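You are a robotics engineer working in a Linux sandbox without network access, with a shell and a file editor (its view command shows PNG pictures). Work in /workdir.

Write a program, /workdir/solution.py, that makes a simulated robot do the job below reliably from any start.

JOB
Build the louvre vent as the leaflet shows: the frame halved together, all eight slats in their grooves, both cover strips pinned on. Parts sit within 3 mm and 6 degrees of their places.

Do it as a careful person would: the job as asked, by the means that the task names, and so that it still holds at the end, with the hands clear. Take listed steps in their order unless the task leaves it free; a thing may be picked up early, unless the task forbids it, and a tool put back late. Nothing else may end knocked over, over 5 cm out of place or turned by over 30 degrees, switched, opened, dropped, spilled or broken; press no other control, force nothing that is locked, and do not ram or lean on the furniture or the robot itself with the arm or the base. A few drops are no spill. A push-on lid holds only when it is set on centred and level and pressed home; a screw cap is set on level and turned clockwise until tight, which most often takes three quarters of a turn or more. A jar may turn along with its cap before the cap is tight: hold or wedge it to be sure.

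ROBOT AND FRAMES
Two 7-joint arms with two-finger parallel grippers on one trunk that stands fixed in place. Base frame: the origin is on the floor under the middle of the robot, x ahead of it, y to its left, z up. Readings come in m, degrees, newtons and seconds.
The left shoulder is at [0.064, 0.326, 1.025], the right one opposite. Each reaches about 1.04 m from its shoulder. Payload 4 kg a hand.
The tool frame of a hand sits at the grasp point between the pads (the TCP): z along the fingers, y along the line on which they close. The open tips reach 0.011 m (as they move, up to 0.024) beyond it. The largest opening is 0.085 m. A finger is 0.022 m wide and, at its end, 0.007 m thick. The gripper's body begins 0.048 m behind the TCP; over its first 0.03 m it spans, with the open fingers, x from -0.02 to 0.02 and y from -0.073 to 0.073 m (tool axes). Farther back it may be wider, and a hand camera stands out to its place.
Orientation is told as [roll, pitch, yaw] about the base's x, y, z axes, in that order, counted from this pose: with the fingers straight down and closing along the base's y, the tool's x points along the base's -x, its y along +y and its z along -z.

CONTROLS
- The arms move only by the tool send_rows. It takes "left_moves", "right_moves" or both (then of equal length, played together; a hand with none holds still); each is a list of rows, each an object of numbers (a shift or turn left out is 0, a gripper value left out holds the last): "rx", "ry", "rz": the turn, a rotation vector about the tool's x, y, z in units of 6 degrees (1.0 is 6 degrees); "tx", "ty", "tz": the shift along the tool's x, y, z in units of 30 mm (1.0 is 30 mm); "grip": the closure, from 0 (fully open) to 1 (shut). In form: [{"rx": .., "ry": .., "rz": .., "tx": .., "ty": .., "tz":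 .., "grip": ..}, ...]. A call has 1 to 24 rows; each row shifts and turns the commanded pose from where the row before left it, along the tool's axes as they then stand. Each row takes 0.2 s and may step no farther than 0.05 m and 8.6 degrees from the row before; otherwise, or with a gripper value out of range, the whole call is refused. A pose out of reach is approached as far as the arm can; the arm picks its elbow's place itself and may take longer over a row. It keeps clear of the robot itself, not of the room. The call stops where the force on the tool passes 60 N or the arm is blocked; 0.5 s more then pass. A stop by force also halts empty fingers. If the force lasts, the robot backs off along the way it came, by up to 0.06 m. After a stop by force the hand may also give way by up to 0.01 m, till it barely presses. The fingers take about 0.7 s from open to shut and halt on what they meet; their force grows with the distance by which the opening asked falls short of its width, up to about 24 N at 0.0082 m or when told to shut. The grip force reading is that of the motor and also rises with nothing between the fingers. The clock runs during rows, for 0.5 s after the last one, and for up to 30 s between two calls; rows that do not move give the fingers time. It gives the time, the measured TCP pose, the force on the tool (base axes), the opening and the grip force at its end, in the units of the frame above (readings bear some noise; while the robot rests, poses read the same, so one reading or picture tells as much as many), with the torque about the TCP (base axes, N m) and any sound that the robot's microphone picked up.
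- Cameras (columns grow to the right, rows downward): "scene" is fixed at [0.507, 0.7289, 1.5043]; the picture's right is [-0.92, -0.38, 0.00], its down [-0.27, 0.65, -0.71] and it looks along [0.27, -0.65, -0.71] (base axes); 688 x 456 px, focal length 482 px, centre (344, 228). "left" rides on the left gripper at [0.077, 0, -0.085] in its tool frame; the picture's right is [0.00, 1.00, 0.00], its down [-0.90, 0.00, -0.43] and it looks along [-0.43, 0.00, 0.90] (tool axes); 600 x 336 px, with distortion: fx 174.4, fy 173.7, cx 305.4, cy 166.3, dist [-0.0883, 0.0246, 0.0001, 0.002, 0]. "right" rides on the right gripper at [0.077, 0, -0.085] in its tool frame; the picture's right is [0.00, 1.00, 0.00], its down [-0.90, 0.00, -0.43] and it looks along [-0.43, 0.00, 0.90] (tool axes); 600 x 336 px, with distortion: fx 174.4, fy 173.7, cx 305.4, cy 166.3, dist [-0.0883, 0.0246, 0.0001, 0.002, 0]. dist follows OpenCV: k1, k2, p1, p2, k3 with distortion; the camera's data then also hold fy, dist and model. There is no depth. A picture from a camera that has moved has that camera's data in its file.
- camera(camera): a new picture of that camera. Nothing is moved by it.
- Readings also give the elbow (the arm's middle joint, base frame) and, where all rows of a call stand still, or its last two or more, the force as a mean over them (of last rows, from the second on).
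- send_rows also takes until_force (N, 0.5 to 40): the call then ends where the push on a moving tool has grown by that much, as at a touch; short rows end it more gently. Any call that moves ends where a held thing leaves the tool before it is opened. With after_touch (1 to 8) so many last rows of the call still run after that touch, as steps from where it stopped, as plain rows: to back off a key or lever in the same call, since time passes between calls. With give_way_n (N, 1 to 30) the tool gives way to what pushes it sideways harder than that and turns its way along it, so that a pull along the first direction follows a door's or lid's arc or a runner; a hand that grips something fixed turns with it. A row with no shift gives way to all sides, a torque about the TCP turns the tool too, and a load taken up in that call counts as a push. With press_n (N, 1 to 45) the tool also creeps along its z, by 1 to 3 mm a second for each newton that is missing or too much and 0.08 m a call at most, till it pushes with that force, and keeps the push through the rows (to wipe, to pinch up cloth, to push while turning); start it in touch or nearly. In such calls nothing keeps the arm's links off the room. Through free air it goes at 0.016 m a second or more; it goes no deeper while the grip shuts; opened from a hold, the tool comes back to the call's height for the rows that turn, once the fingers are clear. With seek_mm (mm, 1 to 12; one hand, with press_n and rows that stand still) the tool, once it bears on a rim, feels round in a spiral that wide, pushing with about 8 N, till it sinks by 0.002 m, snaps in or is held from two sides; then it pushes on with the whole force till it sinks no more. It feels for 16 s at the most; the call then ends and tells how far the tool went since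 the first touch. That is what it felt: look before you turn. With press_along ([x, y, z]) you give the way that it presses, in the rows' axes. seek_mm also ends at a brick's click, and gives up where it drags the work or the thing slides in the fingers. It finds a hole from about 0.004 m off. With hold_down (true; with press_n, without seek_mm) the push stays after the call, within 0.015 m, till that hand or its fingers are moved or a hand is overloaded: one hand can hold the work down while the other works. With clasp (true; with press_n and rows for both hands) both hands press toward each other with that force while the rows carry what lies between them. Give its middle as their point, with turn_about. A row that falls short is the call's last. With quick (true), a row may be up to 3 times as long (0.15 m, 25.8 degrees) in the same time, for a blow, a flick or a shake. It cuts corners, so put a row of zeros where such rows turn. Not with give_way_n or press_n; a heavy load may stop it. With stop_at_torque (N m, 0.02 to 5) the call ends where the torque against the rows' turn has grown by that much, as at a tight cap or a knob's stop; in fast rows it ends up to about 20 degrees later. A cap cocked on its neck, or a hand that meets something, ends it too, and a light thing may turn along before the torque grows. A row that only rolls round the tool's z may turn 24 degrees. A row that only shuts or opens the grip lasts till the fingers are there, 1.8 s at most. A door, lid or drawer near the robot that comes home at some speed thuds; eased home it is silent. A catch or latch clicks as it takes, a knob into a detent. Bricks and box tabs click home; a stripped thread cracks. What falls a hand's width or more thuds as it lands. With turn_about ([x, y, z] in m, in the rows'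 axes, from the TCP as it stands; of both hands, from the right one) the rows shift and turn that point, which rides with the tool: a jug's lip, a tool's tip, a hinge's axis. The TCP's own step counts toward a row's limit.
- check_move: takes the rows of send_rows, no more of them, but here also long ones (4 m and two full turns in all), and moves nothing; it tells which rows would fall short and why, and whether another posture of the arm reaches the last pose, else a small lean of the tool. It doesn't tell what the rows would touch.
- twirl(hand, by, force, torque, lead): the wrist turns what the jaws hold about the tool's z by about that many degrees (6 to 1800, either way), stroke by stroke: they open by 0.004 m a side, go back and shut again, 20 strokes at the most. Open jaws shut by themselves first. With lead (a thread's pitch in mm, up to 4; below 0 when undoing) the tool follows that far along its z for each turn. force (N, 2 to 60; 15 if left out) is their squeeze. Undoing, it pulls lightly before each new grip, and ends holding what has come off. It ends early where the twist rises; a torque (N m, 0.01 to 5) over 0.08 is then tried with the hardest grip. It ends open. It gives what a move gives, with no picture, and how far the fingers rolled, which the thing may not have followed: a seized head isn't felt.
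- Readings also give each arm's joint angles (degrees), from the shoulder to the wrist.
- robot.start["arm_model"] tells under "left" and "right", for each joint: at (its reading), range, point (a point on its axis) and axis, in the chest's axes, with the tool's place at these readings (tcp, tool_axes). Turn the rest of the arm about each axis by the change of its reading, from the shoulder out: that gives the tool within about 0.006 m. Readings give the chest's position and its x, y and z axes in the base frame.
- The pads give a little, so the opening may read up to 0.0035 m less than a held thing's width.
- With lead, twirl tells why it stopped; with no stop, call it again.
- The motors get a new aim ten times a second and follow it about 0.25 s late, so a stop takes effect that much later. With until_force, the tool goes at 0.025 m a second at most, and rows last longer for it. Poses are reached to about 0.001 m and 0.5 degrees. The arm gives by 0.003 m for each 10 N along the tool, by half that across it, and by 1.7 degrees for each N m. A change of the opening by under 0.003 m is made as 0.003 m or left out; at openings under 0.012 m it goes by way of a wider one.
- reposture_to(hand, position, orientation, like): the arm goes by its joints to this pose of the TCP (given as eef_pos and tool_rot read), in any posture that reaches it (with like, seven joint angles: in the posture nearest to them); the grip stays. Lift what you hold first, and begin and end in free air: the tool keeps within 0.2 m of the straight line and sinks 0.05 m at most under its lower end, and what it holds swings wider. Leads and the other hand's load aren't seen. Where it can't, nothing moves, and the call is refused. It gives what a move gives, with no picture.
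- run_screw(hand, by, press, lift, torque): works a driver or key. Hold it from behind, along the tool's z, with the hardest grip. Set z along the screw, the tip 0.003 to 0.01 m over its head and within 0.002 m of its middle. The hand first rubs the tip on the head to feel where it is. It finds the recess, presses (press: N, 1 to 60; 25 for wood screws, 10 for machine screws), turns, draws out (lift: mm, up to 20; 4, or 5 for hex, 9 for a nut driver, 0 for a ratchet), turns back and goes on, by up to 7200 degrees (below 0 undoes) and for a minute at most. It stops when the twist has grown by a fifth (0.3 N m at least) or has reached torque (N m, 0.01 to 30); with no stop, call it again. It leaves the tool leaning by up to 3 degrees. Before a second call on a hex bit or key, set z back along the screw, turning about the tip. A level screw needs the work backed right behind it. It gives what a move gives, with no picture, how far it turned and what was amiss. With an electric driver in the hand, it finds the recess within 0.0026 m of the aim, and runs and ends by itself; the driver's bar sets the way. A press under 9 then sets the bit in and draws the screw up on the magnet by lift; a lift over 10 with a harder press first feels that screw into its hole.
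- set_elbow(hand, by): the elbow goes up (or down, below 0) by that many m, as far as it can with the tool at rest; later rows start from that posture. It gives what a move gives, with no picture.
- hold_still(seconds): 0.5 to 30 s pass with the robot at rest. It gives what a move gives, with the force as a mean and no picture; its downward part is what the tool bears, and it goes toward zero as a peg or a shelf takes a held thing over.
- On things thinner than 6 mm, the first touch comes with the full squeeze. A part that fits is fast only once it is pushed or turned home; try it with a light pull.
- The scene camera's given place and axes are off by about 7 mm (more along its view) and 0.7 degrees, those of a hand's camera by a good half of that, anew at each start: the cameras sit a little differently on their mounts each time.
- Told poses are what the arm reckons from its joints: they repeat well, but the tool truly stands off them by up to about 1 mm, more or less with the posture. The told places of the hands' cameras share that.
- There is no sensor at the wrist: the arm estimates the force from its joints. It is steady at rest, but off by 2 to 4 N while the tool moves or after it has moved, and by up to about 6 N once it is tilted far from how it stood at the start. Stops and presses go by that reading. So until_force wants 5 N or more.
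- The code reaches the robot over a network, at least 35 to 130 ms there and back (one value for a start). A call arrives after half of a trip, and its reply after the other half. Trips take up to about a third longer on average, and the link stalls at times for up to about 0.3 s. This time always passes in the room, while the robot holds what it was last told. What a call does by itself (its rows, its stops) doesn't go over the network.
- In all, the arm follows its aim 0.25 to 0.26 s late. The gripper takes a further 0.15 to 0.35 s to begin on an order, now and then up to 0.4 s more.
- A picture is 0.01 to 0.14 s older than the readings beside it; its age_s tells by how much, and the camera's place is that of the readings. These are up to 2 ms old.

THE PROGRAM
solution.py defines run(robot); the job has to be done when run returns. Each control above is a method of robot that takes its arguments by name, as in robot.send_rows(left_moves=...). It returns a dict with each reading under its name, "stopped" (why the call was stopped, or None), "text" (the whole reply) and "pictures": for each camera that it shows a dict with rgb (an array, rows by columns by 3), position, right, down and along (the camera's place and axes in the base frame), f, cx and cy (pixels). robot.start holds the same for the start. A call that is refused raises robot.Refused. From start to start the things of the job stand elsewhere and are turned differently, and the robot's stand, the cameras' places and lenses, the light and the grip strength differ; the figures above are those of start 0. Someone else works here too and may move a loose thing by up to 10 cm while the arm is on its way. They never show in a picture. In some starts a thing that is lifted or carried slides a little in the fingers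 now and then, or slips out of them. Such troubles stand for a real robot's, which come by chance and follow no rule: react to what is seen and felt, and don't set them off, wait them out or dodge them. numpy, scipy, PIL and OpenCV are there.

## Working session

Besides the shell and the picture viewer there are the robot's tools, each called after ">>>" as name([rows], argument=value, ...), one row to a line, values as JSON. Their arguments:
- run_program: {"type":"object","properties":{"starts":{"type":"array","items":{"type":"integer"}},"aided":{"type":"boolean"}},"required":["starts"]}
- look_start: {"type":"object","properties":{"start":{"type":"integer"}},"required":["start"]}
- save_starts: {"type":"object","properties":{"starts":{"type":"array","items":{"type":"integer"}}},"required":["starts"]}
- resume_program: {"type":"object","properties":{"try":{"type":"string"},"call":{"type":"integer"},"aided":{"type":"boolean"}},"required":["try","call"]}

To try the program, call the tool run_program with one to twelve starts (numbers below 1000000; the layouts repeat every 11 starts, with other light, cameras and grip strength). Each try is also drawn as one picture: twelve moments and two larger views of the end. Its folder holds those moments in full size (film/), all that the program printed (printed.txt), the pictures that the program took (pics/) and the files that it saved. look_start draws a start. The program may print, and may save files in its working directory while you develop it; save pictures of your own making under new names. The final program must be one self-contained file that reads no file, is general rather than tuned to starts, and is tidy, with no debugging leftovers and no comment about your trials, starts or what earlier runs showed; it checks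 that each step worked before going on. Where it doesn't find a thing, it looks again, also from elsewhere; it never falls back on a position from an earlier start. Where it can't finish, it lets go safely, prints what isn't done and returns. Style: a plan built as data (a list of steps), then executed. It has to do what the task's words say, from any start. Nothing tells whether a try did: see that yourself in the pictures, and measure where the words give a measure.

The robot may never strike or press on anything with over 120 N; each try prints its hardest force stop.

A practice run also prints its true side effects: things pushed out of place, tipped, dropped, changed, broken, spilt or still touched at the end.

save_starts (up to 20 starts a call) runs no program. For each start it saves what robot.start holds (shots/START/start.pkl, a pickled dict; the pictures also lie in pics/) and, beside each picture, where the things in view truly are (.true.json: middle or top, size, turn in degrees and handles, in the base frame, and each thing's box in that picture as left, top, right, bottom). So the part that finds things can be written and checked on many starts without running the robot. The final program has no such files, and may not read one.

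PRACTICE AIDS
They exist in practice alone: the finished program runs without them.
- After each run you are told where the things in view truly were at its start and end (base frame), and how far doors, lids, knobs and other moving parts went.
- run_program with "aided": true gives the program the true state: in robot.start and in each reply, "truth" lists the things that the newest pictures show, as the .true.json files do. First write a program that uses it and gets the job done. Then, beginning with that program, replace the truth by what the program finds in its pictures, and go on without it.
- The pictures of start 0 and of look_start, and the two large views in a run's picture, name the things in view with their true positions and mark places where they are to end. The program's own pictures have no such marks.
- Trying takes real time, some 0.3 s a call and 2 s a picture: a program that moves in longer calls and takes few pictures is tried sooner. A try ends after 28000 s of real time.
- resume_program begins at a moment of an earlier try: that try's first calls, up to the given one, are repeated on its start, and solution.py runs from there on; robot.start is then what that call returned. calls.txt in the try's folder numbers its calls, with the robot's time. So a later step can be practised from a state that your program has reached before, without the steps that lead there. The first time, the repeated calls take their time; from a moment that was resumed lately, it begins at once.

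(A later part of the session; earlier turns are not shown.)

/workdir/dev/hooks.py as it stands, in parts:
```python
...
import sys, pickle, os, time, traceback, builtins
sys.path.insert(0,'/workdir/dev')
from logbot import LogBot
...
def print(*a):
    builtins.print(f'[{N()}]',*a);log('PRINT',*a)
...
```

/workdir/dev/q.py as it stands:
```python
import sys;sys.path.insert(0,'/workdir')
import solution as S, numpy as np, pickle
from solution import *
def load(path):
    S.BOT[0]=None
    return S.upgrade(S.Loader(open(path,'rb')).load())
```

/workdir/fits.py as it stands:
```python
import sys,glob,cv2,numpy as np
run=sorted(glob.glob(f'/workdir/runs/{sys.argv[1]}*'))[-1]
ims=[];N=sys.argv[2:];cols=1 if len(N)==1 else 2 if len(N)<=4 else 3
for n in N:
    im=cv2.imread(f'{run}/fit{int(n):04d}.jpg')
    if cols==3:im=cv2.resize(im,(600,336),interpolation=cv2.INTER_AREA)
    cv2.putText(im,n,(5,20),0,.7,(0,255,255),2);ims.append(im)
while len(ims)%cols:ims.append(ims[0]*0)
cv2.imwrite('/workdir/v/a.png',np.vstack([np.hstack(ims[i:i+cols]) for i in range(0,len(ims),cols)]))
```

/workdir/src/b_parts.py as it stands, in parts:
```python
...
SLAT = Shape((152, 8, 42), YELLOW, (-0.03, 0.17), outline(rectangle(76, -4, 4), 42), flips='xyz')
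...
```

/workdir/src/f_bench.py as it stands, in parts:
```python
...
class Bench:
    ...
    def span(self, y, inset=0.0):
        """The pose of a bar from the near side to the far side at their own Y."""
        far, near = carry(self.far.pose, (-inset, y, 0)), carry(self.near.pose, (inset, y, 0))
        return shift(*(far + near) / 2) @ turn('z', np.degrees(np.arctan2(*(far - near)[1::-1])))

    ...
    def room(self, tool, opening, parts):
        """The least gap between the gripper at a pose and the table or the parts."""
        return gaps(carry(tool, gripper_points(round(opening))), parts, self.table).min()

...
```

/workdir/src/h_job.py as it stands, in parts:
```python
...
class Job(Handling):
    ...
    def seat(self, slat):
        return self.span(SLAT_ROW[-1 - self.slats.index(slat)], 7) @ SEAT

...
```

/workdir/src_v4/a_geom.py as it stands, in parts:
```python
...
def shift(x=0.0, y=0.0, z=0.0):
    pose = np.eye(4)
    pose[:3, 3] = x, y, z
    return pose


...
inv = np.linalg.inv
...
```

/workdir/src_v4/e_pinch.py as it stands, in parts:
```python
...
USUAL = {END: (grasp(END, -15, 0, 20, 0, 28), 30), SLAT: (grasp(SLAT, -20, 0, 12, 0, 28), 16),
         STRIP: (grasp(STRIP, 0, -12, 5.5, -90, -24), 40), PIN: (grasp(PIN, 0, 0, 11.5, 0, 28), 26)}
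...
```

```bash
cd /workdir && cat dev/eases.py; cat > /tmp/t.py <<'EOF'
import sys,re,glob;sys.path.insert(0,'/workdir/dev')
from q import *
S.QUIET[0]=True
job=load(sorted(glob.glob('runs/041_start43/state*.pkl'))[-1]);slat=job.slats[7]
for short in (30,28,26,24,22):
    tool=job.seat(slat)@shift(0,-.6,short)@USUAL[SLAT][0]
    print(short,[(p.name,round(job.room(tool,w,[p]),1)) for p in (job.ends[1],job.slats[6],job.near) for w in (8,13)])
print(job.table,inv(job.span(0))@job.ends[1].pose)
EOF
python /tmp/t.py; for d in runs/03[2-5]_start* runs/041_start*; do [ -f $d/dev.txt ] && awk -v d=$d '/begin slat 8/{f=1} /==== slat 8/{f=0} f&&/  move left/{l=$0} f&&/EASE/{n++; if(n%2==0||1) print d, $0, l}' $d/dev.txt | cut -c1-170 | tail -1; done
```

```text
import sys,re,glob,numpy as np
num=lambda s:np.array([float(x) for x in s.split()])
for d in sorted(sum((glob.glob(f'/workdir/runs/{p}*') for p in sys.argv[1:]),[])):
    try:L=open(d+'/dev.txt').read().split('\n')
    except:continue
    print(d[14:]);cur=None;row=[]
    for i,l in enumerate(L):
        m=re.search(r'---- begin (.*)',l)
        if m:cur=m[1];row=[];on=False
        if not cur or not cur.startswith('slat'):continue
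        if 'HELD' in l:
            on=True
            t=re.search(r'TRUE \[(.*?)\]',l);h=num(t[1]) if t else np.zeros(3)
            F=[re.search(r'TRUE \[(.*?)\]',x) for x in L[i-5:i] if 'far side' in x or 'near side' in x]
            if all(F) and len(F)==2:
                f,n=(num(x[1]) for x in F);row.append('dx %4.1f dy %4.1f %4.1f:'%(h[0]-(f[0]+n[0])/2,h[1]-f[1],h[1]-n[1]))
        if on and '  move' in l:
            m=re.search(r'err \[(.*?)\] F \[(.*?)\]',l);e,F=num(m[1]),num(m[2])
            row.append('%4.1f'%(-.574*e[1]+.819*e[2]))
        if on and 'EASE' in l:row.append('|')
        if on and 'FEEL' in l:row.append('>' if 'FEEL 0.0' in l else 'X\n'+' '*30)
        if ('SEATED' in l or 'PRINT' in l) and row:print(' ',cur,' '.join(row),'' if 'True' in l else 'FAILED');row=[];on=False
[0] 30 [('end 2', np.float64(1.1)), ('end 2', np.float64(-0.4)), ('slat 7', np.float64(10.0)), ('slat 7', np.float64(10.0)), ('near side', np.float64(10.0)), ('near side', np.float64(10.0))]
[0] 28 [('end 2', np.float64(0.5)), ('end 2', np.float64(-1.5)), ('slat 7', np.float64(10.0)), ('slat 7', np.float64(10.0)), ('near side', np.float64(10.0)), ('near side', np.float64(10.0))]
[0] 26 [('end 2', np.float64(0.4)), ('end 2', np.float64(-1.4)), ('slat 7', np.float64(10.0)), ('slat 7', np.float64(10.0)), ('near side', np.float64(10.0)), ('near side', np.float64(10.0))]
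[0] 24 [('end 2', np.float64(-1.3)), ('end 2', np.float64(-2.7)), ('slat 7', np.float64(10.0)), ('slat 7', np.float64(10.0)), ('near side', np.float64(10.0)), ('near side', np.float64(10.0))]
[0] 22 [('end 2', np.float64(-2.9)), ('end 2', np.float64(-4.4)), ('slat 7', np.float64(10.0)), ('slat 7', np.float64(10.0)), ('near side', np.float64(10.0)), ('near side', np.float64(10.0))]
[0] 739.2724271737327 [[   1.      0.      0.     -0.24]
 [  -0.      1.      0.   -139.64]
 [  -0.     -0.      1.      0.02]
 [   0.      0.      0.      1.  ]]
runs/033_start22 [253] EASE True [253]   move left [607.6 -86.2 808.8] err [-0.32 -0.13 -0.4 ] F [ 2.4 -1.6 -0.5] w 8.0 st 678 
runs/033_start26 [249] EASE True [249]   move left [609.4 -86.6 807.9] err [0.57 0.08 0.  ] F [ 0.7 -1.7  1.2] w 8.2 st 681 
runs/033_start28 [305] EASE True 5s [305]   move left [ 606.4 -106.1  809.2] err [-0.02  0.35 -0.13] F [ 2.1  0.3 -1.6] w 8.0 st 676 
runs/033_start31 [401] EASE True [401]   move left [ 635.5 -110.9  809.1] err [ 0.84 -0.21 -0.44] F [-0.4 -1.1  0.7] w 8.0 st 670 
runs/034_start33 [299] EASE True [299]   move left [607.1 -87.4 808.1] err [-0.16  0.37 -0.39] F [-2.1 -2.8  2.1] w 8.1 st 681 
runs/034_start34 [355] EASE True 5s [355]   move left [ 612.6 -106.3  808.6] err [-0.07 -0.08 -0.87] F [0.6 0.9 0.4] w 7.9 st 687 
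runs/034_start36 [309] EASE True [309]   move left [610.4 -89.3 808.5] err [ 0.07  0.6  -0.04] F [ 2.1 -1.6  0.9] w 8.2 st 686 
runs/034_start38 [522] EASE True [522]   move left [ 654.  -122.9  809. ] err [-0.2   0.54 -0.38] F [ 1.  -1.8  1.1] w 8.1 st 715 
runs/035_start40 [306] EASE True [306]   move left [606.7 -87.1 808.7] err [0.62 0.52 0.09] F [ 0.5 -3.2 -2.4] w 7.9 st 680 
runs/041_start43 [783] EASE False [783]   move left [ 614.4 -125.7  809.7] err [ 0.22 -0.7   1.47] F [1.8 0.2 2.6] w 8.0 st 696 
runs/041_start44 [549] EASE True [549]   move left [608.3 -87.8 808.5] err [ 0.37  0.34 -0.5 ] F [ 0.5 -3.   2.9] w 8.0 st 680 
runs/041_start45 [389] EASE True [389]   move left [ 611.5 -104.3  808.5] err [0.34 0.07 0.15] F [-2.5 -2.5 -3.3] w 8.1 st 685 
runs/041_start48 [421] EASE True [421]   move left [607.2 -85.7 808.8] err [0.08 0.22 0.31] F [0.9 0.5 1.5] w 8.1 st 678 
```

```bash
cd /workdir && W=200 ./lg 041_start43 639 644 all | cut -c1-200; W=200 ./lg 041_start43 695 701 all | cut -c1-200; python fits.py 041_start43 636 641
```

```text
[640]   move left [ 611.3 -140.3  834.6] err [ 0.13 -0.3  -0.2 ] F [ 2.1  1.7 -1.5] w 8.0 st 706 
[641] fit left 1 warp [ 0.47  0.55 -0.42 -0.03  0.13  0.13] ((6, 4, 2.5, 2),)
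[641]        frame  [-0.47 -0.33  0.    0.    0.    0.13] [[0, 0], [0, 0]]  
[641]        far side  [-0.46 -0.15 -0.    0.    0.    0.13] [[0, 0], [4, 10]] missed TRUE [-0.3  0.6  0.7]
[641]        near side  [-0.49 -0.44  0.   -0.    0.    0.13] [[111, 135], [35, 56]]  TRUE [-0.3  0.8  0.7]
[641]        end 1  [-0.79 -0.33  0.    0.    0.    0.13] [[0, 0], [0, 4]] missed TRUE [0.4 0.2 0.8]
[641]        end 2  [-0.12 -0.39 -0.    0.    0.    0.14] [[13, 42], [11, 11]] missed TRUE [0.  0.1 0.7]
[641]        slat 8 HELD [ 0.    0.02 -1.8  -0.    0.   -0.  ] [[2, 4], [3, 3]] missed TRUE [ 2.6  1.1 -0.6] BIG at [0.648, -0.128, 0.808] yaw -101.0 tilt 36
[641] NOTE_GRIP 1.8
[642]   move left [ 612.3 -137.4  832.1] err [0.77 0.01 0.39] F [ 2.7  0.5 -1.4] w 8.0 st 704 
[643]   move left [ 612.8 -132.5  819.7] err [0.38 0.36 0.63] F [1.3 2.5 0.8] w 8.0 st 700 
[643] EASE True
[644]   move left [ 613.6 -125.   809.9] err [-0.51 -0.77  1.76] F [1.5 0.6 1.9] w 8.0 st 693 
[644] EASE False 6s
[696]   move left [ 610.5 -139.5  834.6] err [-0.04  0.28 -0.04] F [ 2.7  0.5 -1.7] w 8.0 st 705 
[697] fit left 1 warp [ 0.47  0.55 -0.41 -0.01  0.08  0.09] ((6, 4, 2.5, 2),)
[697]        frame  [-0.37 -0.3   0.   -0.    0.    0.07] [[0, 0], [0, 0]]  
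[697]        far side  [-0.37 -0.21 -0.   -0.    0.    0.07] [[0, 0], [5, 11]] missed TRUE [-0.7  0.7  0.8]
[697]        near side  [-0.37 -0.45  0.   -0.    0.    0.07] [[111, 135], [30, 56]]  TRUE [0.3 1.  0.7]
[697]        end 1  [-0.55 -0.3  -0.   -0.    0.    0.07] [[0, 0], [1, 4]] missed TRUE [ 0.2 -0.1  0.8]
[697]        end 2  [-0.2  -0.25  0.   -0.    0.    0.06] [[11, 40], [11, 11]] missed TRUE [-0.6  0.4  0.7]
[697]        slat 8 HELD [ 0.    0.15 -2.28 -0.   -0.   -0.  ] [[3, 4], [3, 3]] missed TRUE [ 1.3  1.  -0.3]
[697] NOTE_GRIP 2.3
[698]   move left [ 611.5 -136.6  830.9] err [ 0.66  0.65 -0.59] F [ 1.9  0.9 -1.8] w 8.0 st 703 
[699]   move left [ 612.  -132.   819.3] err [0.27 0.72 0.45] F [2.4 2.  0.4] w 8.0 st 699 
[699] EASE True
[700]   move left [ 613.2 -125.2  809.7] err [-0.21 -1.1   1.79] F [ 2.1 -0.1  2.7] w 8.0 st 693 
[700] EASE False
[701]   move left [ 610.7 -141.4  833.7] err [ 0.72  0.28 -0.73] F [ 1.6  0.9 -1.5] w 8.0 st 707 
[701] PRINT slat 8: the slat 8 does not go into its grooves
```

View /workdir/v/a.png

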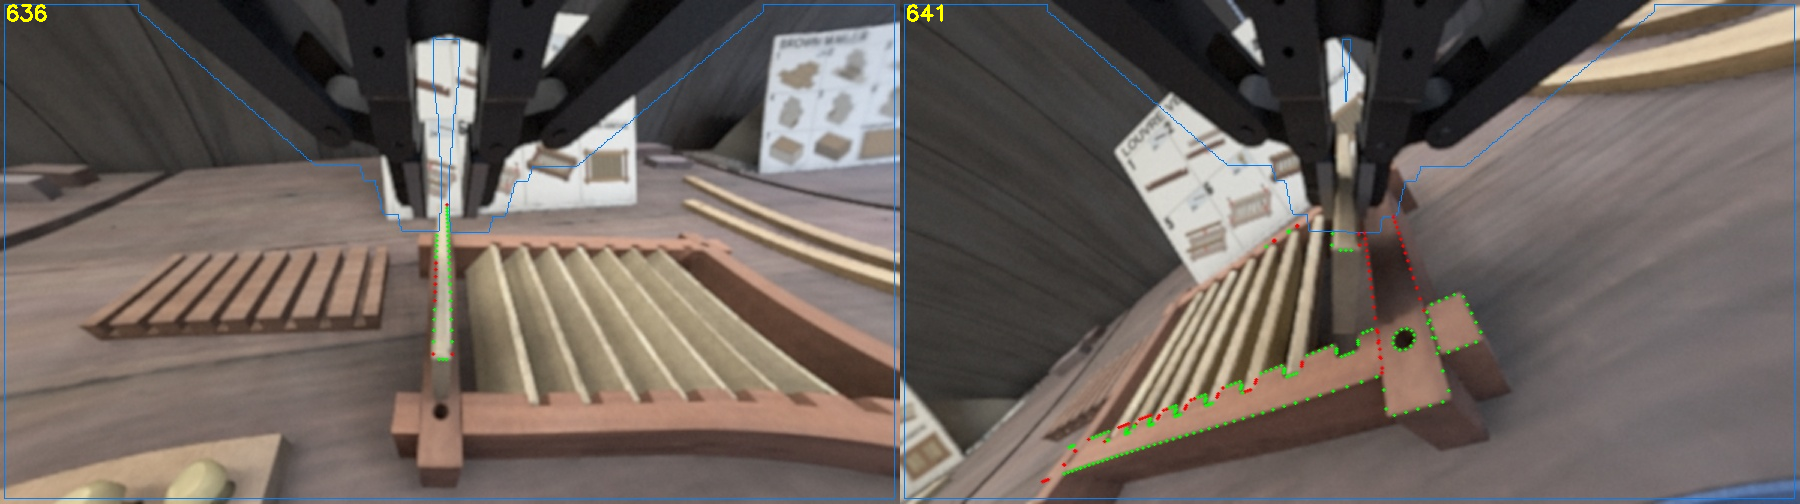

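```bash
cd /workdir && wc -l src/* && cat src/h_job.py
```

```text
   71 src/a_geom.py
  190 src/b_parts.py
  274 src/d_vision.py
  153 src/d_wsearch.py
  171 src/e_hand.py
   65 src/e_pinch.py
  319 src/f_bench.py
  278 src/g_handling.py
  332 src/h_job.py
 1853 total


# ---------------------------------------------------------------- the steps of the leaflet

SLID = 2.5  # mm that a part may slide in the fingers before it is taken anew
SLAT_HOPS = (-0.4, -1.0, 0.4, -2.0, 1.4)  # offsets along its length at which a slat tries its grooves in turn
# Offsets at which a pin tries the strip's hole and the end's. Its camera tells the tip's place worst along X.
STRIP_HOPS = sorted(itertools.product((0, 2.2, -2.2, 4.4, -4.4, 6.6, -6.6), (0, 2, -2)),
                    key=lambda hop: np.hypot(hop[0] / 2, hop[1]))
END_HOPS = [(0, 0), *(1.7 * compass(6)[:, :2]), *(3 * compass(8)[:, :2]), (0, 0)]


class Job(Handling):
    def measure_frame(self, loose=(), needed=()):
        """Looks at all that has been built from above."""
        stations = [self.span(y) @ shift(z=130) @ stance(-90, -20) for y in (-150, 0)]
        bars = self.frame_freedom(loosely=True)
        shown = [part for part in bars if part is not self.frame and not self.covered(part)]
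        tally = self.look(self.right, {**bars, **dict(loose)}, [*shown, *needed], stations)
        self.frame.pose = self.span(0)
        return tally

    def covered(self, bar):
        """Whether a slat or a strip lies along the top of a bar."""
        middles = carry(inv(bar.pose), [part.pose[:3, 3] for part in self.known(bar)])
        return (abs(middles - (0, 0, HEIGHT)) < (15, 15, 3)).all(1).any()

    def look_at_frame(self, hand, loose=(), needed=()):
        """Looks from where the hand is, which shows the frame's place but not how it is racked."""
        bars = {part: STILL if part.shape in (FAR_SIDE, NEAR_SIDE, END) else free
                for part, free in self.frame_freedom().items()}
        return self.look(hand, {**bars, **dict(loose)}, [self.frame, *needed])

    def press(self, hand, spot, above, force, yaw=0):
        """Presses with the shut fingers along the spot's Z. Returns how far over the spot they are stopped."""
        tool = lambda z: fingertip(spot @ shift(z=z), yaw, 28)
        hand.move(tool(above + 8), opening=0)
        hand.fingers(0)
        hand.move(tool(-3), pace=4, until_force=force, contact=True)
        height = hand.short_of(tool(0), -spot[:3, 2])
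        hand.move(tool(above + 8))
        return height

    # ------------------------------------------------------------ the sides

    def move_side(self, side, goal, *beside):
        """Takes a side to the pose that goal() gives: sliding it if that is close, else just clear of the table."""
        hand = self.right
        self.make_ready(side)
        for y, angle in [(-20, 0), (-50, 0)] + [(-60, angle) for angle in range(4, 29, 2)]:
            hold = grasp(side.shape, 0, y, 24 - angle / 4, -90, -24)
            roll = shift(-10) @ turn('y', -angle) @ shift(10)
            if hand.stretch(side.pose @ roll @ shift(z=55) @ hold) < REACH - 5:
                break
        start, base = side.pose, side.base
        self.pick(hand, side, hold, 40 + angle, roll)
        lift = 0 if norm((goal() - start)[:3, 3]) < 12 and not angle else 6
        things = [part for part in self.known() if not (base and part.base is base)]
        if any(clearance(side.shape, blend(start, goal(), share), thing) < 5 for share in np.linspace(0.1, 1, 7) for thing in things):
            self.travel(hand, shift(z=6) @ goal() @ inv(hand.grip))
        else:
            hand.bring(shift(z=lift) @ hand.load_at, pace=10, contact=not lift)
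            hand.bring(shift(z=lift) @ goal(), pace=20, contact=not lift)
        self.note_grip(hand, self.look(hand, dict.fromkeys(beside, STANDING), beside))
        hand.bring(shift(z=lift / 2) @ goal(), pace=10, contact=not lift)
        hand.bring(shift(z=-0.7) @ goal(), pace=3, contact=True)
        hand.release(20)
        side.pose, side.base = self.level(side.pose), base
        hand.move(shift(z=50) @ hand.at)
        self.look(hand, dict.fromkeys([side, *beside], STANDING), [side, *beside])

    def lay_far_side(self):
        goal = self.site @ shift(JOINT_X)
        if min(clearance(FAR_SIDE, blend(self.far.pose, goal, share), self.near) for share in (0, 0.5, 1)) < 45:
            self.move_side(self.near, lambda: self.site @ shift(-JOINT_X))
        self.move_side(self.far, lambda: goal)
        self.done.discard(self.near.name)
        if norm((self.far.pose - goal)[:3, 3]) > 6:
            raise Trouble('the far side does not stand at the site')

    def lay_near_side(self):
        self.move_side(self.near, lambda: self.far.pose @ shift(-2 * JOINT_X), self.far)
        self.frame.pose = self.span(0)
        self.near.base = self.far.base = self.frame

    def side_errors(self, y):
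        """By how much the far side stands too far off at a joint, and too far to the left."""
        middle = blend(self.near.pose, self.far.pose, 0.5)
        gap = carry(self.far.pose, (0, y, 0)) - carry(self.near.pose, (0, y, 0))
        return gap @ middle[:3, :2] - (2 * JOINT_X, 0)

    def align_sides(self, y):
        """Shifts the near side until the notches at a joint are an end's span apart."""
        for _ in range(3):
            self.measure_frame()
            if (abs(self.side_errors(y)) < (1.3, 2.5)).all():
                return
            self.lay_near_side()
            self.done.add(self.near.name)
        raise Trouble('the sides do not stand square to each other')

    # ------------------------------------------------------------ the ends

    def fit_end(self, index):
        """The joints have no lead-in, so the end is tilted into the sides' notches and then slid until it drops."""
        hand, end, y = self.right, self.ends[index], (JOINT_Y, -JOINT_Y)[index]
        self.make_ready(end)
        self.align_sides(y)
        self.pick(hand, end)
        joint = lambda: shift(*self.span(y)[:3, 3]) @ turn('z', heading(blend(self.near.pose, self.far.pose, 0.5)))
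        tilted = lambda angle, across, z: joint() @ shift(-3, across - 10, z) @ turn('x', angle) @ shift(y=10)
        self.travel(hand, joint() @ shift(z=52) @ inv(hand.grip))
        if self.note_grip(hand, self.look_at_frame(hand)) > SLID:
            raise Trouble(f'the {end.name} has slid in the fingers')
        hand.bring(tilted(15, 3, 48), pace=10)
        hand.bring(tilted(15, 3, 41.4), pace=3)
        entered = hand.ease(tilted(15, -1, 41.4), tilted(10, -2, 41.4), tilted(5, -3, 41.4), tilted(0, -4, 41),
                            tilted(0, -4, 36), tilted(0, 0.3, 30), tilted(0, 0, 25))
        if not entered or self.note_grip(hand, self.look(hand, {}, [])) > 2 * SLID:
            hand.move(shift(z=40) @ hand.at, pace=8)
            raise Trouble(f'the {end.name} does not go into its notches')
        hand.release(10)
        end.pose = tilted(0, 0, HEIGHT / 2)
        hand.move(shift(z=30) @ hand.at)
        tip = lambda x, z: fingertip(joint() @ shift(x - 104, 0, z), 0, 28, lowest=False)
        hand.move(tip(-8, 90), opening=0)
        hand.move(tip(-8, 57))
        hand.move(tip(2, 41), pace=1, until_force=10, contact=True)
        hand.move(tip(-8, 45), tip(-8, 90))
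        if abs(self.press(hand, joint() @ shift(-10, 0, HEIGHT), 23, 12)) > 2:
            self.mislay(end)
            raise Trouble(f'the {end.name} has not dropped home')
        end.pose, end.base = joint(), self.frame

    def square_frame(self):
        """The joints' play lets the frame rack, so the side that lags is pushed up by its butt."""
        hand = self.right
        for _ in range(4):
            self.measure_frame()
            skew = self.side_errors(0)[1]
            if abs(skew) < 1.4:
                return
            side = self.near if skew > 0 else self.far
            tip = lambda y: fingertip(side.pose @ shift(0, y - 164, 32), -90, -24, lowest=False)
            self.travel(hand, tip(-7), 0)
            hand.move(tip(abs(skew) + 1), pace=1, until_force=10, contact=True)
            hand.move(tip(-7))
            side.pose = side.pose @ shift(y=abs(skew))
        raise Trouble('the frame does not come square')

    # ------------------------------------------------------------ the slats

    def seat(self, slat):
        return self.span(SLAT_ROW[-1 - self.slats.index(slat)], 7) @ SEAT

    def seated(self, slat, tally):
        """After a look: whether the slat was seen, and standing proud at neither end."""
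        proud = carry(inv(self.seat(slat)) @ slat.pose, [(-70, 0, 42), (70, 0, 42)])[:, 2] - 42
        slat.pose = self.seat(slat)
        return confirmed(tally[slat]) and -5 < proud.min() and proud.max() < 2.2

    def in_grooves(self, slat):
        """Whether a slat was found in its own grooves."""
        middle = carry(inv(self.seat(slat)) @ slat.pose, (0, 0, 21))
        normal = self.seat(slat)[:3, 1] @ slat.pose[:3, 1]
        return abs(normal) > 0.97 and (abs(middle - (0, 0, 24)) < (4, 3, 6)).all()

    def slide_in(self, hand, slat):
        """Lays the held slat against the lower lips of its grooves and slides it down them."""
        seat = lambda across, short: self.seat(slat) @ shift(SLAT_HOPS[slat.misses % len(SLAT_HOPS)], across, short)
        self.travel(hand, seat(2, 56) @ inv(hand.grip))
        if self.note_grip(hand, self.look_at_frame(hand)) > SLID:
            raise Trouble(f'the {slat.name} has slid in the fingers')
        hand.bring(seat(2, 51), pace=10)
        strokes = [seat(2, 45), seat(-1.8, 45), seat(-1.5, 38)], [seat(-0.6, 24 if slat is self.slats[-1] else 12)]
        if not all(hand.ease(*stroke, lag=1.3) for stroke in strokes):
            hand.bring(seat(0, 56), pace=6)
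            slat.misses += 1
            raise Trouble(f'the {slat.name} does not go into its grooves')
        hand.release(5)
        hand.move(seat(0, 45) @ inv(hand.grip), pace=15)

    def fit_slat(self, index):
        hand, slat = self.left, self.slats[index]
        if not self.in_grooves(slat):
            if slat.base is not self.rack:  # a mishap with it may have racked the frame
                self.make_ready(slat)
                self.square_frame()
            self.pick(hand, slat)
            self.slide_in(hand, slat)
        slat.pose, slat.base, slat.upset = self.seat(slat), self.frame, False
        for pressed in (False, True):
            if pressed:
                self.travel(hand, fingertip(self.seat(slat) @ shift(z=72), 0, 28))
                self.press(hand, self.seat(slat) @ shift(z=42), 22, 10)
            station = self.level(slat.pose, 115) @ shift(y=55) @ stance(90, -20)
            if self.seated(slat, self.look(hand, {**self.frame_freedom(), slat: GROOVED}, [self.frame], [station])):
                return
        self.mislay(slat)
        slat.misses += 1
        raise Trouble(f'the {slat.name} does not lie home in its grooves')

    def check_slats(self):
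        tally = self.measure_frame(dict.fromkeys(self.slats, GROOVED))
        shifted = {slat.name for slat in self.slats if not self.seated(slat, tally)}
        if shifted:
            self.done -= shifted
            raise Trouble('not all slats lie home')

    # ------------------------------------------------------------ the cover strips and their pins

    def fit_strip(self, index):
        hand, strip = self.right, self.strips[index]
        place = lambda z: self.strip_side(strip).pose @ shift(z=HEIGHT + z)
        self.make_ready(strip)
        self.pick(hand, strip)
        self.travel(hand, place(12) @ inv(hand.grip))
        if self.note_grip(hand, self.look_at_frame(hand)) == np.inf:
            raise Trouble(f'the {strip.name} has slid in the fingers')
        hand.bring(place(3), pace=10)
        hand.bring(place(-0.7), pace=3, contact=True)
        hand.release(14)
        strip.pose, strip.base = self.level(strip.pose, HEIGHT), self.frame
        hand.move(shift(z=50) @ hand.at)
        self.look_at_frame(hand, {strip: STANDING}, [strip])
        holes = [(0, -JOINT_Y, 0), (0, JOINT_Y, 0)]
        if abs(carry(inv(place(0)) @ strip.pose, holes) - holes).max() > 1.6:
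            raise Trouble(f'the holes of the {strip.name} are not over those of the frame')

    def sink(self, hand, mouth, hops, above, depth):
        """Lowers the held pin into a hole, trying beside wherever it bears. Returns the offset that did, or None."""
        for hop in hops:
            tool = lambda z: mouth @ shift(*hop, z) @ inv(hand.grip)
            hand.move(tool(above), pace=10, contact=True)
            if hand.feel(tool(-depth)) < 2.2:
                return shift(*hop)
            hand.move(tool(above), contact=True)
        return None

    def fit_pin(self, index):
        pin = self.pins[index]
        strip, end, y = self.pin_joint(pin)
        if pin.upset and not self.holder(pin):
            self.take_anyhow(pin)
        elif not self.holder(pin):
            self.pick(self.left, pin)
        hand = self.holder(pin)
        route = abs(hand.width - HEAD) < 4 and self.choose_route(hand, pin, inv(hand.grip), hand.width, self.pin_holes(pin))
        if not route:
            self.put_aside(hand)
            raise Trouble(f'the {pin.name} has to be taken another way')
        over = lambda point: shift(*point) @ turn('z', heading(route[0].pose))
        self.travel(hand, over(carry(strip.pose, (0, y, 34))) @ inv(hand.grip))
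        self.look_at_frame(hand, {self.frame: RESTING}, [strip])
        mouth = lambda z: over(carry(strip.pose, (0, y, 12 + z)))
        hand.bring(mouth(6), pace=10)
        short, hop = hand.feel(mouth(-8) @ inv(hand.grip)), np.eye(4)
        if short > 2.2:
            hand.grip = hand.grip @ shift(z=8 - short)
            hand.bring(mouth(9), pace=10)
            self.note_grip(hand, self.look_at_frame(hand, {self.frame: RESTING}))
            hop = self.sink(hand, mouth(0), STRIP_HOPS, 3, 6)
        if hop is None:
            hand.move(shift(z=25) @ hand.at, pace=10)
            pin.misses += 1
            if pin.upset or pin.misses > 1:
                self.put_aside(hand)
            raise Trouble(f'the {pin.name} does not find its hole')
        joint = carry(end.pose, (np.copysign(JOINT_X, 0.5 - self.strips.index(strip)), 0, HEIGHT))
        self.sink(hand, over(joint) @ hop, END_HOPS, 3, HEIGHT - PIN_LET_GO)
        hand.release(10)
        pin.pose, pin.base, pin.upset = shift(*joint - 14 * UP), self.frame, False
        hand.move(shift(z=30) @ hand.at, pace=15)
        head, yaw = pin.pose @ shift(z=38), heading(self.pin_holes(pin)[0])
        self.travel(self.left, fingertip(head @ shift(z=24), yaw, 28), 0)
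        if not any(abs(self.press(self.left, head, 16, force, yaw)) < 1.7 for force in (10, 25)):
            self.mislay(pin)
            raise Trouble(f'the {pin.name} is not home')

    def withdraw(self):
        for hand in self.hands:
            self.park(hand)

    def let_go(self):
        """Puts down whatever is held and takes the hands away."""
        for hand in self.hands:
            for action in (self.put_aside, self.set_down, self.park):
                if hand.load or action == self.park:
                    try:
                        action(hand)
                    except (Trouble, hand.robot.Refused) as trouble:
                        print(f'While letting go: {trouble}')


# ---------------------------------------------------------------- the plan

TRIES = 8
PLAN = [('survey', Job.survey),
        ('far side', Job.lay_far_side),
        ('near side', Job.lay_near_side),
        *[(f'end {i + 1}', Job.fit_end, i) for i in range(2)],
        ('squaring the frame', Job.square_frame),
        *[(f'slat {i + 1}', Job.fit_slat, i) for i in range(8)],
        ('checking the slats', Job.check_slats),
        ('squaring the louvre', Job.square_frame),
        *[(f'cover strip {i + 1}', Job.fit_strip, i) for i in range(2)],
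        *[(f'pin {i + 1}', Job.fit_pin, i) for i in range(4)],
        ('last check', Job.square_frame),
        ('withdrawing', Job.withdraw)]


def execute(job, plan, mishaps):
    """Always runs the first step that is not done; a step that fails, or is undone by a later one, comes again."""
    failures = dict.fromkeys((name for name, *_ in plan), 0)
    while pending := [step for step in plan if step[0] not in job.done]:
        name, action, *arguments = pending[0]
        if failures[name] == TRIES:
            job.let_go()
            print('Not done:', ', '.join(name for name, *_ in pending))
            return
        try:
            job.tidy_up(name)
            action(job, *arguments)
            job.done.add(name)
        except mishaps as trouble:
            failures[name] += 1
            print(f'{name}: {trouble}')
    print('The louvre vent is built.')


def run(robot):
    execute(Job(robot), PLAN, (Trouble, robot.Refused))
```

```bash
cd /workdir && cat src/g_handling.py
```

```text
# ---------------------------------------------------------------- taking parts and putting them down

Leg = namedtuple('Leg', 'pose hold rest')  # a held part goes to pose; there the other hand takes it at hold, or it rests
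PIN_LET_GO = HEIGHT - 6.5                  # the height of a pin's tip when the fingers let it drop home
BLURRED = {SLAT: np.inf, STRIP: 5.0}       # up to this slide, the grasp tells a held part's place better than a look


class Handling(Bench):
    def pick(self, hand, part, hold=None, opening=None, roll=np.eye(4)):
        """Takes a part that stands upright, by its usual grasp unless another is given."""
        if hold is None:
            hold, opening = USUAL[part.shape]
        tool = lambda rise: part.pose @ roll @ shift(z=rise) @ hold
        sighted = part.base if part.shape is PIN else part
        self.travel(hand, tool(55), opening)
        self.look(hand, {sighted: STANDING}, [sighted])
        self.done.discard(part.name)
        hand.move(tool(30))
        stopped = hand.move(tool(0), until_force=10, contact=True) or hand.short_of(tool(0), -UP) > 2.5
        off = untwist(hold @ inv(hand.pose) @ hand.warp @ part.pose @ roll)
        if not stopped:
            hand.fingers(0)
        if stopped or abs(hand.width - part.shape.size[:2].min() + 1) > 3:
            self.back_out(hand, opening, tool(55), part)
        hand.take(part, inv(hold) @ twist(off * slack(inv(hold))))

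    def back_out(self, hand, opening, goal, part):
        hand.fingers(opening)
        hand.move(goal, pace=15)
        part.fumbles += 1
        self.mislay(part)
        raise Trouble(f'the {part.name} was not caught')

    def note_grip(self, hand, tally):
        """After a look: takes on where the load was seen. Returns how far its nearer corners have slid in the fingers."""
        corners = carry(hand.grip, hand.load.shape.corners)
        nearer = np.argsort(norm(corners - (77, 0, -85), axis=1))[:4]
        grip = inv(hand.pose) @ hand.load.pose
        slid = norm(carry(grip, hand.load.shape.corners) - corners, axis=1)[nearer].max()
        found, shown = tally[hand.load].sum(0)
        seen = found > 0.4 * shown
        if seen and slid > BLURRED.get(hand.load.shape, 0):
            hand.grip = grip
        hand.load.pose = hand.pose @ hand.grip
        return slid if seen else np.inf

    # ------------------------------------------------------------ parts that lie anyhow

    def rests(self, part):
        """Places where a held part can be stood up to be taken anew. A pin is laid on the open table on either side."""
        if part.shape is PIN:
            spots = [[shift(660, side * y, self.table) for y in range(260, 481, 20)] for side in (-1, 1)]
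            freest = [max(row, key=lambda spot: min(90, *(clearance(PIN, spot, other) for other in self.known(part))))
                      for row in spots]
            return [spot @ shift(z=z) @ turn('z', yaw) @ turn('y', way * angle) @ shift(z=-31)
                    for angle, z in ((90, 12), (120, 14), (60, 22), (140, 16), (30, 32))
                    for way in (1, -1) for spot in freest for yaw in range(0, 360, 45)]
        if part.shape is SLAT:
            places = [end.pose @ shift(z=HEIGHT) for end in self.ends]
        elif part.shape is END:
            places = [self.homes[part], self.span(0) @ turn('z', -90)]
        elif part.shape is STRIP:
            places = [self.homes[part], self.strip_side(part).pose @ shift(z=HEIGHT)]
        else:
            places = [self.site @ shift(JOINT_X if part is self.far else -JOINT_X), self.homes[part]]
        return [place for place in places
                if gaps(carry(shift(z=5) @ place, part.shape.skin[:, :3]), self.known(part), self.table).min() > 4]

    def pin_holes(self, pin):
        """The pin in its hole at every heading, the handiest first."""
        strip, _, y = self.pin_joint(pin)
        outward = heading(self.near.pose) / 2 + np.copysign(20, y)
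        return [shift(*carry(strip.pose, (0, y, PIN_LET_GO - HEIGHT))) @ turn('z', max(outward, -24) + yaw)
                for yaw in sorted(range(-180, 180, 15), key=abs)]

    def pin_joint(self, pin):
        """The strip and the end that a pin goes through, and the Y of that joint."""
        row, column = divmod(self.pins.index(pin), 2)
        return self.strips[row], self.ends[1 - column], JOINT_Y * (2 * column - 1)

    def strip_side(self, strip):
        return (self.far, self.near)[self.strips.index(strip)]

    def routes(self, hand, part, hold, width, rests, swaps):
        """Ways to take a part that is held so to a rest, passing it from hand to hand that often."""
        if not swaps:
            for rest, flip in itertools.product(rests, part.shape.flips):
                tool = rest @ flip @ hold
                if tilt(tool) > 80 and hand.reaches(tool) and self.room(shift(z=2) @ tool, width + 10, self.known(part)) > 1.5:
                    yield [Leg(rest @ flip, None, rest)]
            return
        taker, middle = self.other(hand), shift(*self.site[:2, 3], self.ceiling() + 45)
        facing = middle @ turn('x', 45 * hand.side)
        for roll, yaw in itertools.product(range(45, 360, 90), (0, 180)):
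            pose = middle @ turn('x', roll) @ turn('z', yaw) @ inv(part.shape.axes)
            giving, (length, across, deep) = pose @ hold, 2 * carry(inv(facing) @ pose, part.shape.corners).max(0)
            if not hand.reaches(giving) or max(giving[2, 2], hand.side * giving[1, 2]) > -0.2:
                continue
            held_at = carry(inv(middle) @ giving, 24 * UP)[0]
            giver = KDTree(carry(giving, gripper_points(round(width) + 20)))
            for posture, x in itertools.product((stance(0, 22), stance(180, -22)), sorted(held_at + [-48, 48], key=abs)):
                taking = facing @ shift(x, 0, deep / 2 - min(14, 0.45 * deep)) @ posture @ shift(z=-24)
                if (abs(x) < length / 2 - 14 and taker.reaches(taking)
                        and giver.query(carry(taking, gripper_points(50)))[0].min() > 8):
                    for onward in self.routes(taker, part, inv(pose) @ taking, across, rests, swaps - 1):
                        yield [Leg(pose, inv(pose) @ taking, None)] + onward

    def all_routes(self, hand, part, hold, width, rests):
        """The routes with the fewest passes first."""
        return itertools.chain.from_iterable(self.routes(hand, part, hold, width, rests, swaps)
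                                             for swaps in range(1 if part.shape is PIN else 3))

    def choose_route(self, hand, part, hold, width, rests, first=()):
        """The first route that the arm can follow after going through the poses in first."""
        for route in itertools.islice(self.all_routes(hand, part, hold, width, rests), 4):
            load = carry(inv(hold), part.shape.hull)
            if hand.can_follow([*first, *self.way(hand, [hand.at, *first][-1], route[0].pose @ hold, load)]):
                return route
        return None

    def choose_pinch(self, part):
        """The hand and the pinch that take the part most surely as it lies; a pin by its head if it can go straight home."""
        pinches = list(pin_pinches(part.pose) if part.shape is PIN else bar_pinches(part.shape, part.pose))
        by_head = [pinch for pinch in pinches if part.shape is PIN and pinch.width == HEAD]
        choice = by_head and self.best_pinch(part, by_head, self.pin_holes(part), 0.5)
        choice = choice or self.best_pinch(part, pinches, self.rests(part), 0.5)
        if (not choice or part.fumbles % 3 == 2) and self.drag(part, pinches):
            self.mislay(part)
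            raise Trouble(f'the {part.name} had to be drawn into the open')
        choice = choice or self.best_pinch(part, pinches, self.rests(part), -1.5)
        if not choice:
            self.mislay(part)
            raise Trouble(f'the {part.name} lies where the fingers cannot take it')
        return choice

    def best_pinch(self, part, pinches, rests, least):
        """The hand and the best of the pinches that have the least room asked for, and a route to one of the rests."""
        options = [(pinch.merit + 3 * np.cos(np.radians(180 - tilt(part.pose @ pinch.approach))) + self.rng.normal(0, 0.15),
                    hand, pinch) for pinch in pinches for hand in self.hands if hand.reaches(part.pose @ pinch.approach)]
        known, plenty = self.known(), 4.0
        ranked, best, unroutable = [], -np.inf, 0
        for merit, hand, pinch in sorted(options, key=lambda option: -option[0]):
            if merit + plenty < best - 1 or len(ranked) > 60 or unroutable > 400:
                break
            tool = part.pose @ pinch.approach
            deepest = tool @ shift(z=finger_reach(pinch.width) - finger_reach(pinch.opening))
            if self.room(deepest, pinch.opening, known) < least:
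                continue
            room = min(plenty, *(self.room(deepest @ shift(z=-back), pinch.opening, known) for back in (2, 20)))
            if room > least and merit + room > best - 1:
                route = next(self.all_routes(hand, part, pinch.hold, pinch.width, rests), None)
                unroutable += not route
                if route:
                    ranked.append((merit + room - 1.5 * (len(route) - 1), hand, pinch))
                    best = max(best, ranked[-1][0])
        for _, hand, pinch in sorted(ranked, key=lambda option: -option[0])[:12]:
            tool = part.pose @ pinch.approach
            if self.choose_route(hand, part, pinch.hold, pinch.width, rests, self.way(hand, hand.at, tool)):
                return hand, pinch
        return None

    def drag(self, part, pinches):
        """Draws a part under the shut finger tips to where it can be pinched. Returns whether there was a way to."""
        start, middle, known = part.pose, part.pose @ part.shape.axes, self.known(part)
        skin = carry(start, part.shape.skin[:, :3])
        if part.shape is PIN and skin[:, 2].min() > self.table + 5:  # it could be pushed through the louvre
            return False
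        paths = [[shift(*share * distance * way) for share in np.linspace(0, 1, 8)] for distance in (25, 50, 80, 110)
                 for way in carry(turn('z', heading(middle)), compass(12)) if middle[0, 3] + distance * way[0] > self.edge + 40]
        overlap = lambda step: np.maximum(-1.5 - gaps(carry(step, skin), known, self.table), 0).sum()
        for path in sorted(paths, key=lambda path: sum(map(overlap, path)) + 0.2 * norm(path[-1][:3, 3]))[:16]:
            part.pose = path[-1] @ start
            freed = self.best_pinch(part, pinches[self.rng.integers(7)::7], self.rests(part), 3)
            part.pose = start
            spots = sorted(skin, key=lambda spot: 0.3 * norm((spot - (path[1] @ middle)[:3, 3])[:2]) - spot[2])
            for hand, tool in self.touches(part, spots[:30], path) if freed else ():
                hand.warp = np.eye(4)
                self.travel(hand, shift(z=30) @ tool, 0)
                hand.move(shift(z=2) @ tool, pace=10, contact=True)
                hand.rub(path[-1] @ hand.at, 8)
                hand.move(shift(z=40) @ hand.at, pace=15)
                part.pose, part.fumbles = path[-1] @ start, 0
                return True
        return False

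    def touches(self, part, spots, path):
        """The hands and tool poses that can press on a part at one of the spots and follow it along the path."""
        known = self.known(part)
        for spot, lean, yaw, hand in itertools.product(spots, (0, 20, -20, 40), range(-30, 240, 30), self.hands):
            tool = fingertip(shift(*spot), hand.side * yaw, lean)
            above = shift(z=30) @ tool
            if (all(map(hand.reaches, (above, tool, path[-1] @ above))) and self.room(shift(z=2) @ tool, 0, [part]) > 0
                    and all(self.room(step @ tool, 0, known) > 2.5 for step in path)
                    and hand.can_follow([*self.way(hand, hand.at, tool), path[-1] @ tool])):
                yield hand, tool

    def take_anyhow(self, part):
        """Takes and lifts a part however it lies. Returns the hand that holds it."""
        hand, pinch = self.choose_pinch(part)
        tool, hand.warp = part.pose @ pinch.approach, np.eye(4)
        self.travel(hand, tool @ shift(z=-45), pinch.opening)
        hand.move(tool @ shift(z=-16), pace=15)
        short = hand.feel(tool)
        if short:
            hand.move(tool @ shift(z=-short - 0.7), contact=True)
        if short < 2.5:
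            hand.fingers(0)
        if short >= 2.5 or not 0.65 * pinch.width < hand.width < pinch.width + 5:
            self.back_out(hand, pinch.opening, tool @ shift(z=-45), part)
        hand.take(part, inv(pinch.hold))
        length = (part.pose @ part.shape.axes)[:3, 0]
        out = UP if part.shape is PIN else np.cross(length, np.cross(length, tool[:3, 2]))
        if hand.move(shift(*30 * out / norm(out)) @ hand.at, pace=6, until_force=15):
            hand.release(10)
            self.back_out(hand, pinch.opening, tool @ shift(z=-45), part)
        return hand

    def put_aside(self, hand):
        """Stands the hand's load on a rest, from where it can be taken the usual way."""
        part = hand.load
        route = self.choose_route(hand, part, inv(hand.grip), hand.width, self.rests(part))
        for leg in route or ():
            if leg.hold is not None:
                hand = self.pass_over(hand, leg)
        if route:
            self.travel(hand, shift(z=9) @ leg.pose @ inv(hand.grip))
        self.set_down(hand)
        if route and part.shape is not PIN:
            part.pose, part.upset = leg.rest, False
        else:
            self.mislay(part)

    def set_down(self, hand):
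        """Lowers the load until it bears on something, lets go and draws back."""
        goal = shift(z=self.table - 6 - carry(hand.load_at, hand.load.shape.corners)[:, 2].min()) @ hand.at
        hand.move(shift(z=hand.feel(goal) - 0.5) @ goal, contact=True)
        hand.release(12)
        hand.move(hand.at @ shift(z=-45), pace=15)

    def pass_over(self, giver, leg):
        taker, part, tool = self.other(giver), giver.load, leg.pose @ leg.hold
        across = np.ptp(carry(inv(leg.hold), part.shape.corners)[:, 1])
        self.travel(giver, leg.pose @ inv(giver.grip))
        self.travel(taker, tool @ shift(z=-80), across + 28)
        if not taker.move(tool, pace=15, until_force=10):
            taker.fingers(0)
        caught = across - 4 < taker.width < across + 12
        if caught:
            giver.release(20)
            taker.take(part, inv(leg.hold))
        else:
            taker.fingers(across + 28)
        leaver = giver if caught else taker
        leaver.move(leaver.at @ shift(z=-80), pace=20)
        self.park(leaver)
        if not caught:
            raise Trouble(f'the {part.name} could not be passed to the other hand')
        return taker

    def make_ready(self, part):
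        if part.upset:
            self.put_aside(self.take_anyhow(part))
            if part.astray:
                raise Trouble(f'the {part.name} could not be stood up')

    def tidy_up(self, coming=None):
        """Deals with what a mishap left behind. Only a pin stays in the hand, if its own step is coming."""
        while True:
            stray = next((part for part in [self.frame, *self.parts] if part.astray), None)
            laden = [hand for hand in self.hands if hand.load and not (hand.load.shape is PIN and hand.load.name == coming)]
            if stray:
                self.locate(stray)
            elif laden:
                self.put_aside(laden[0])
            else:
                return
```

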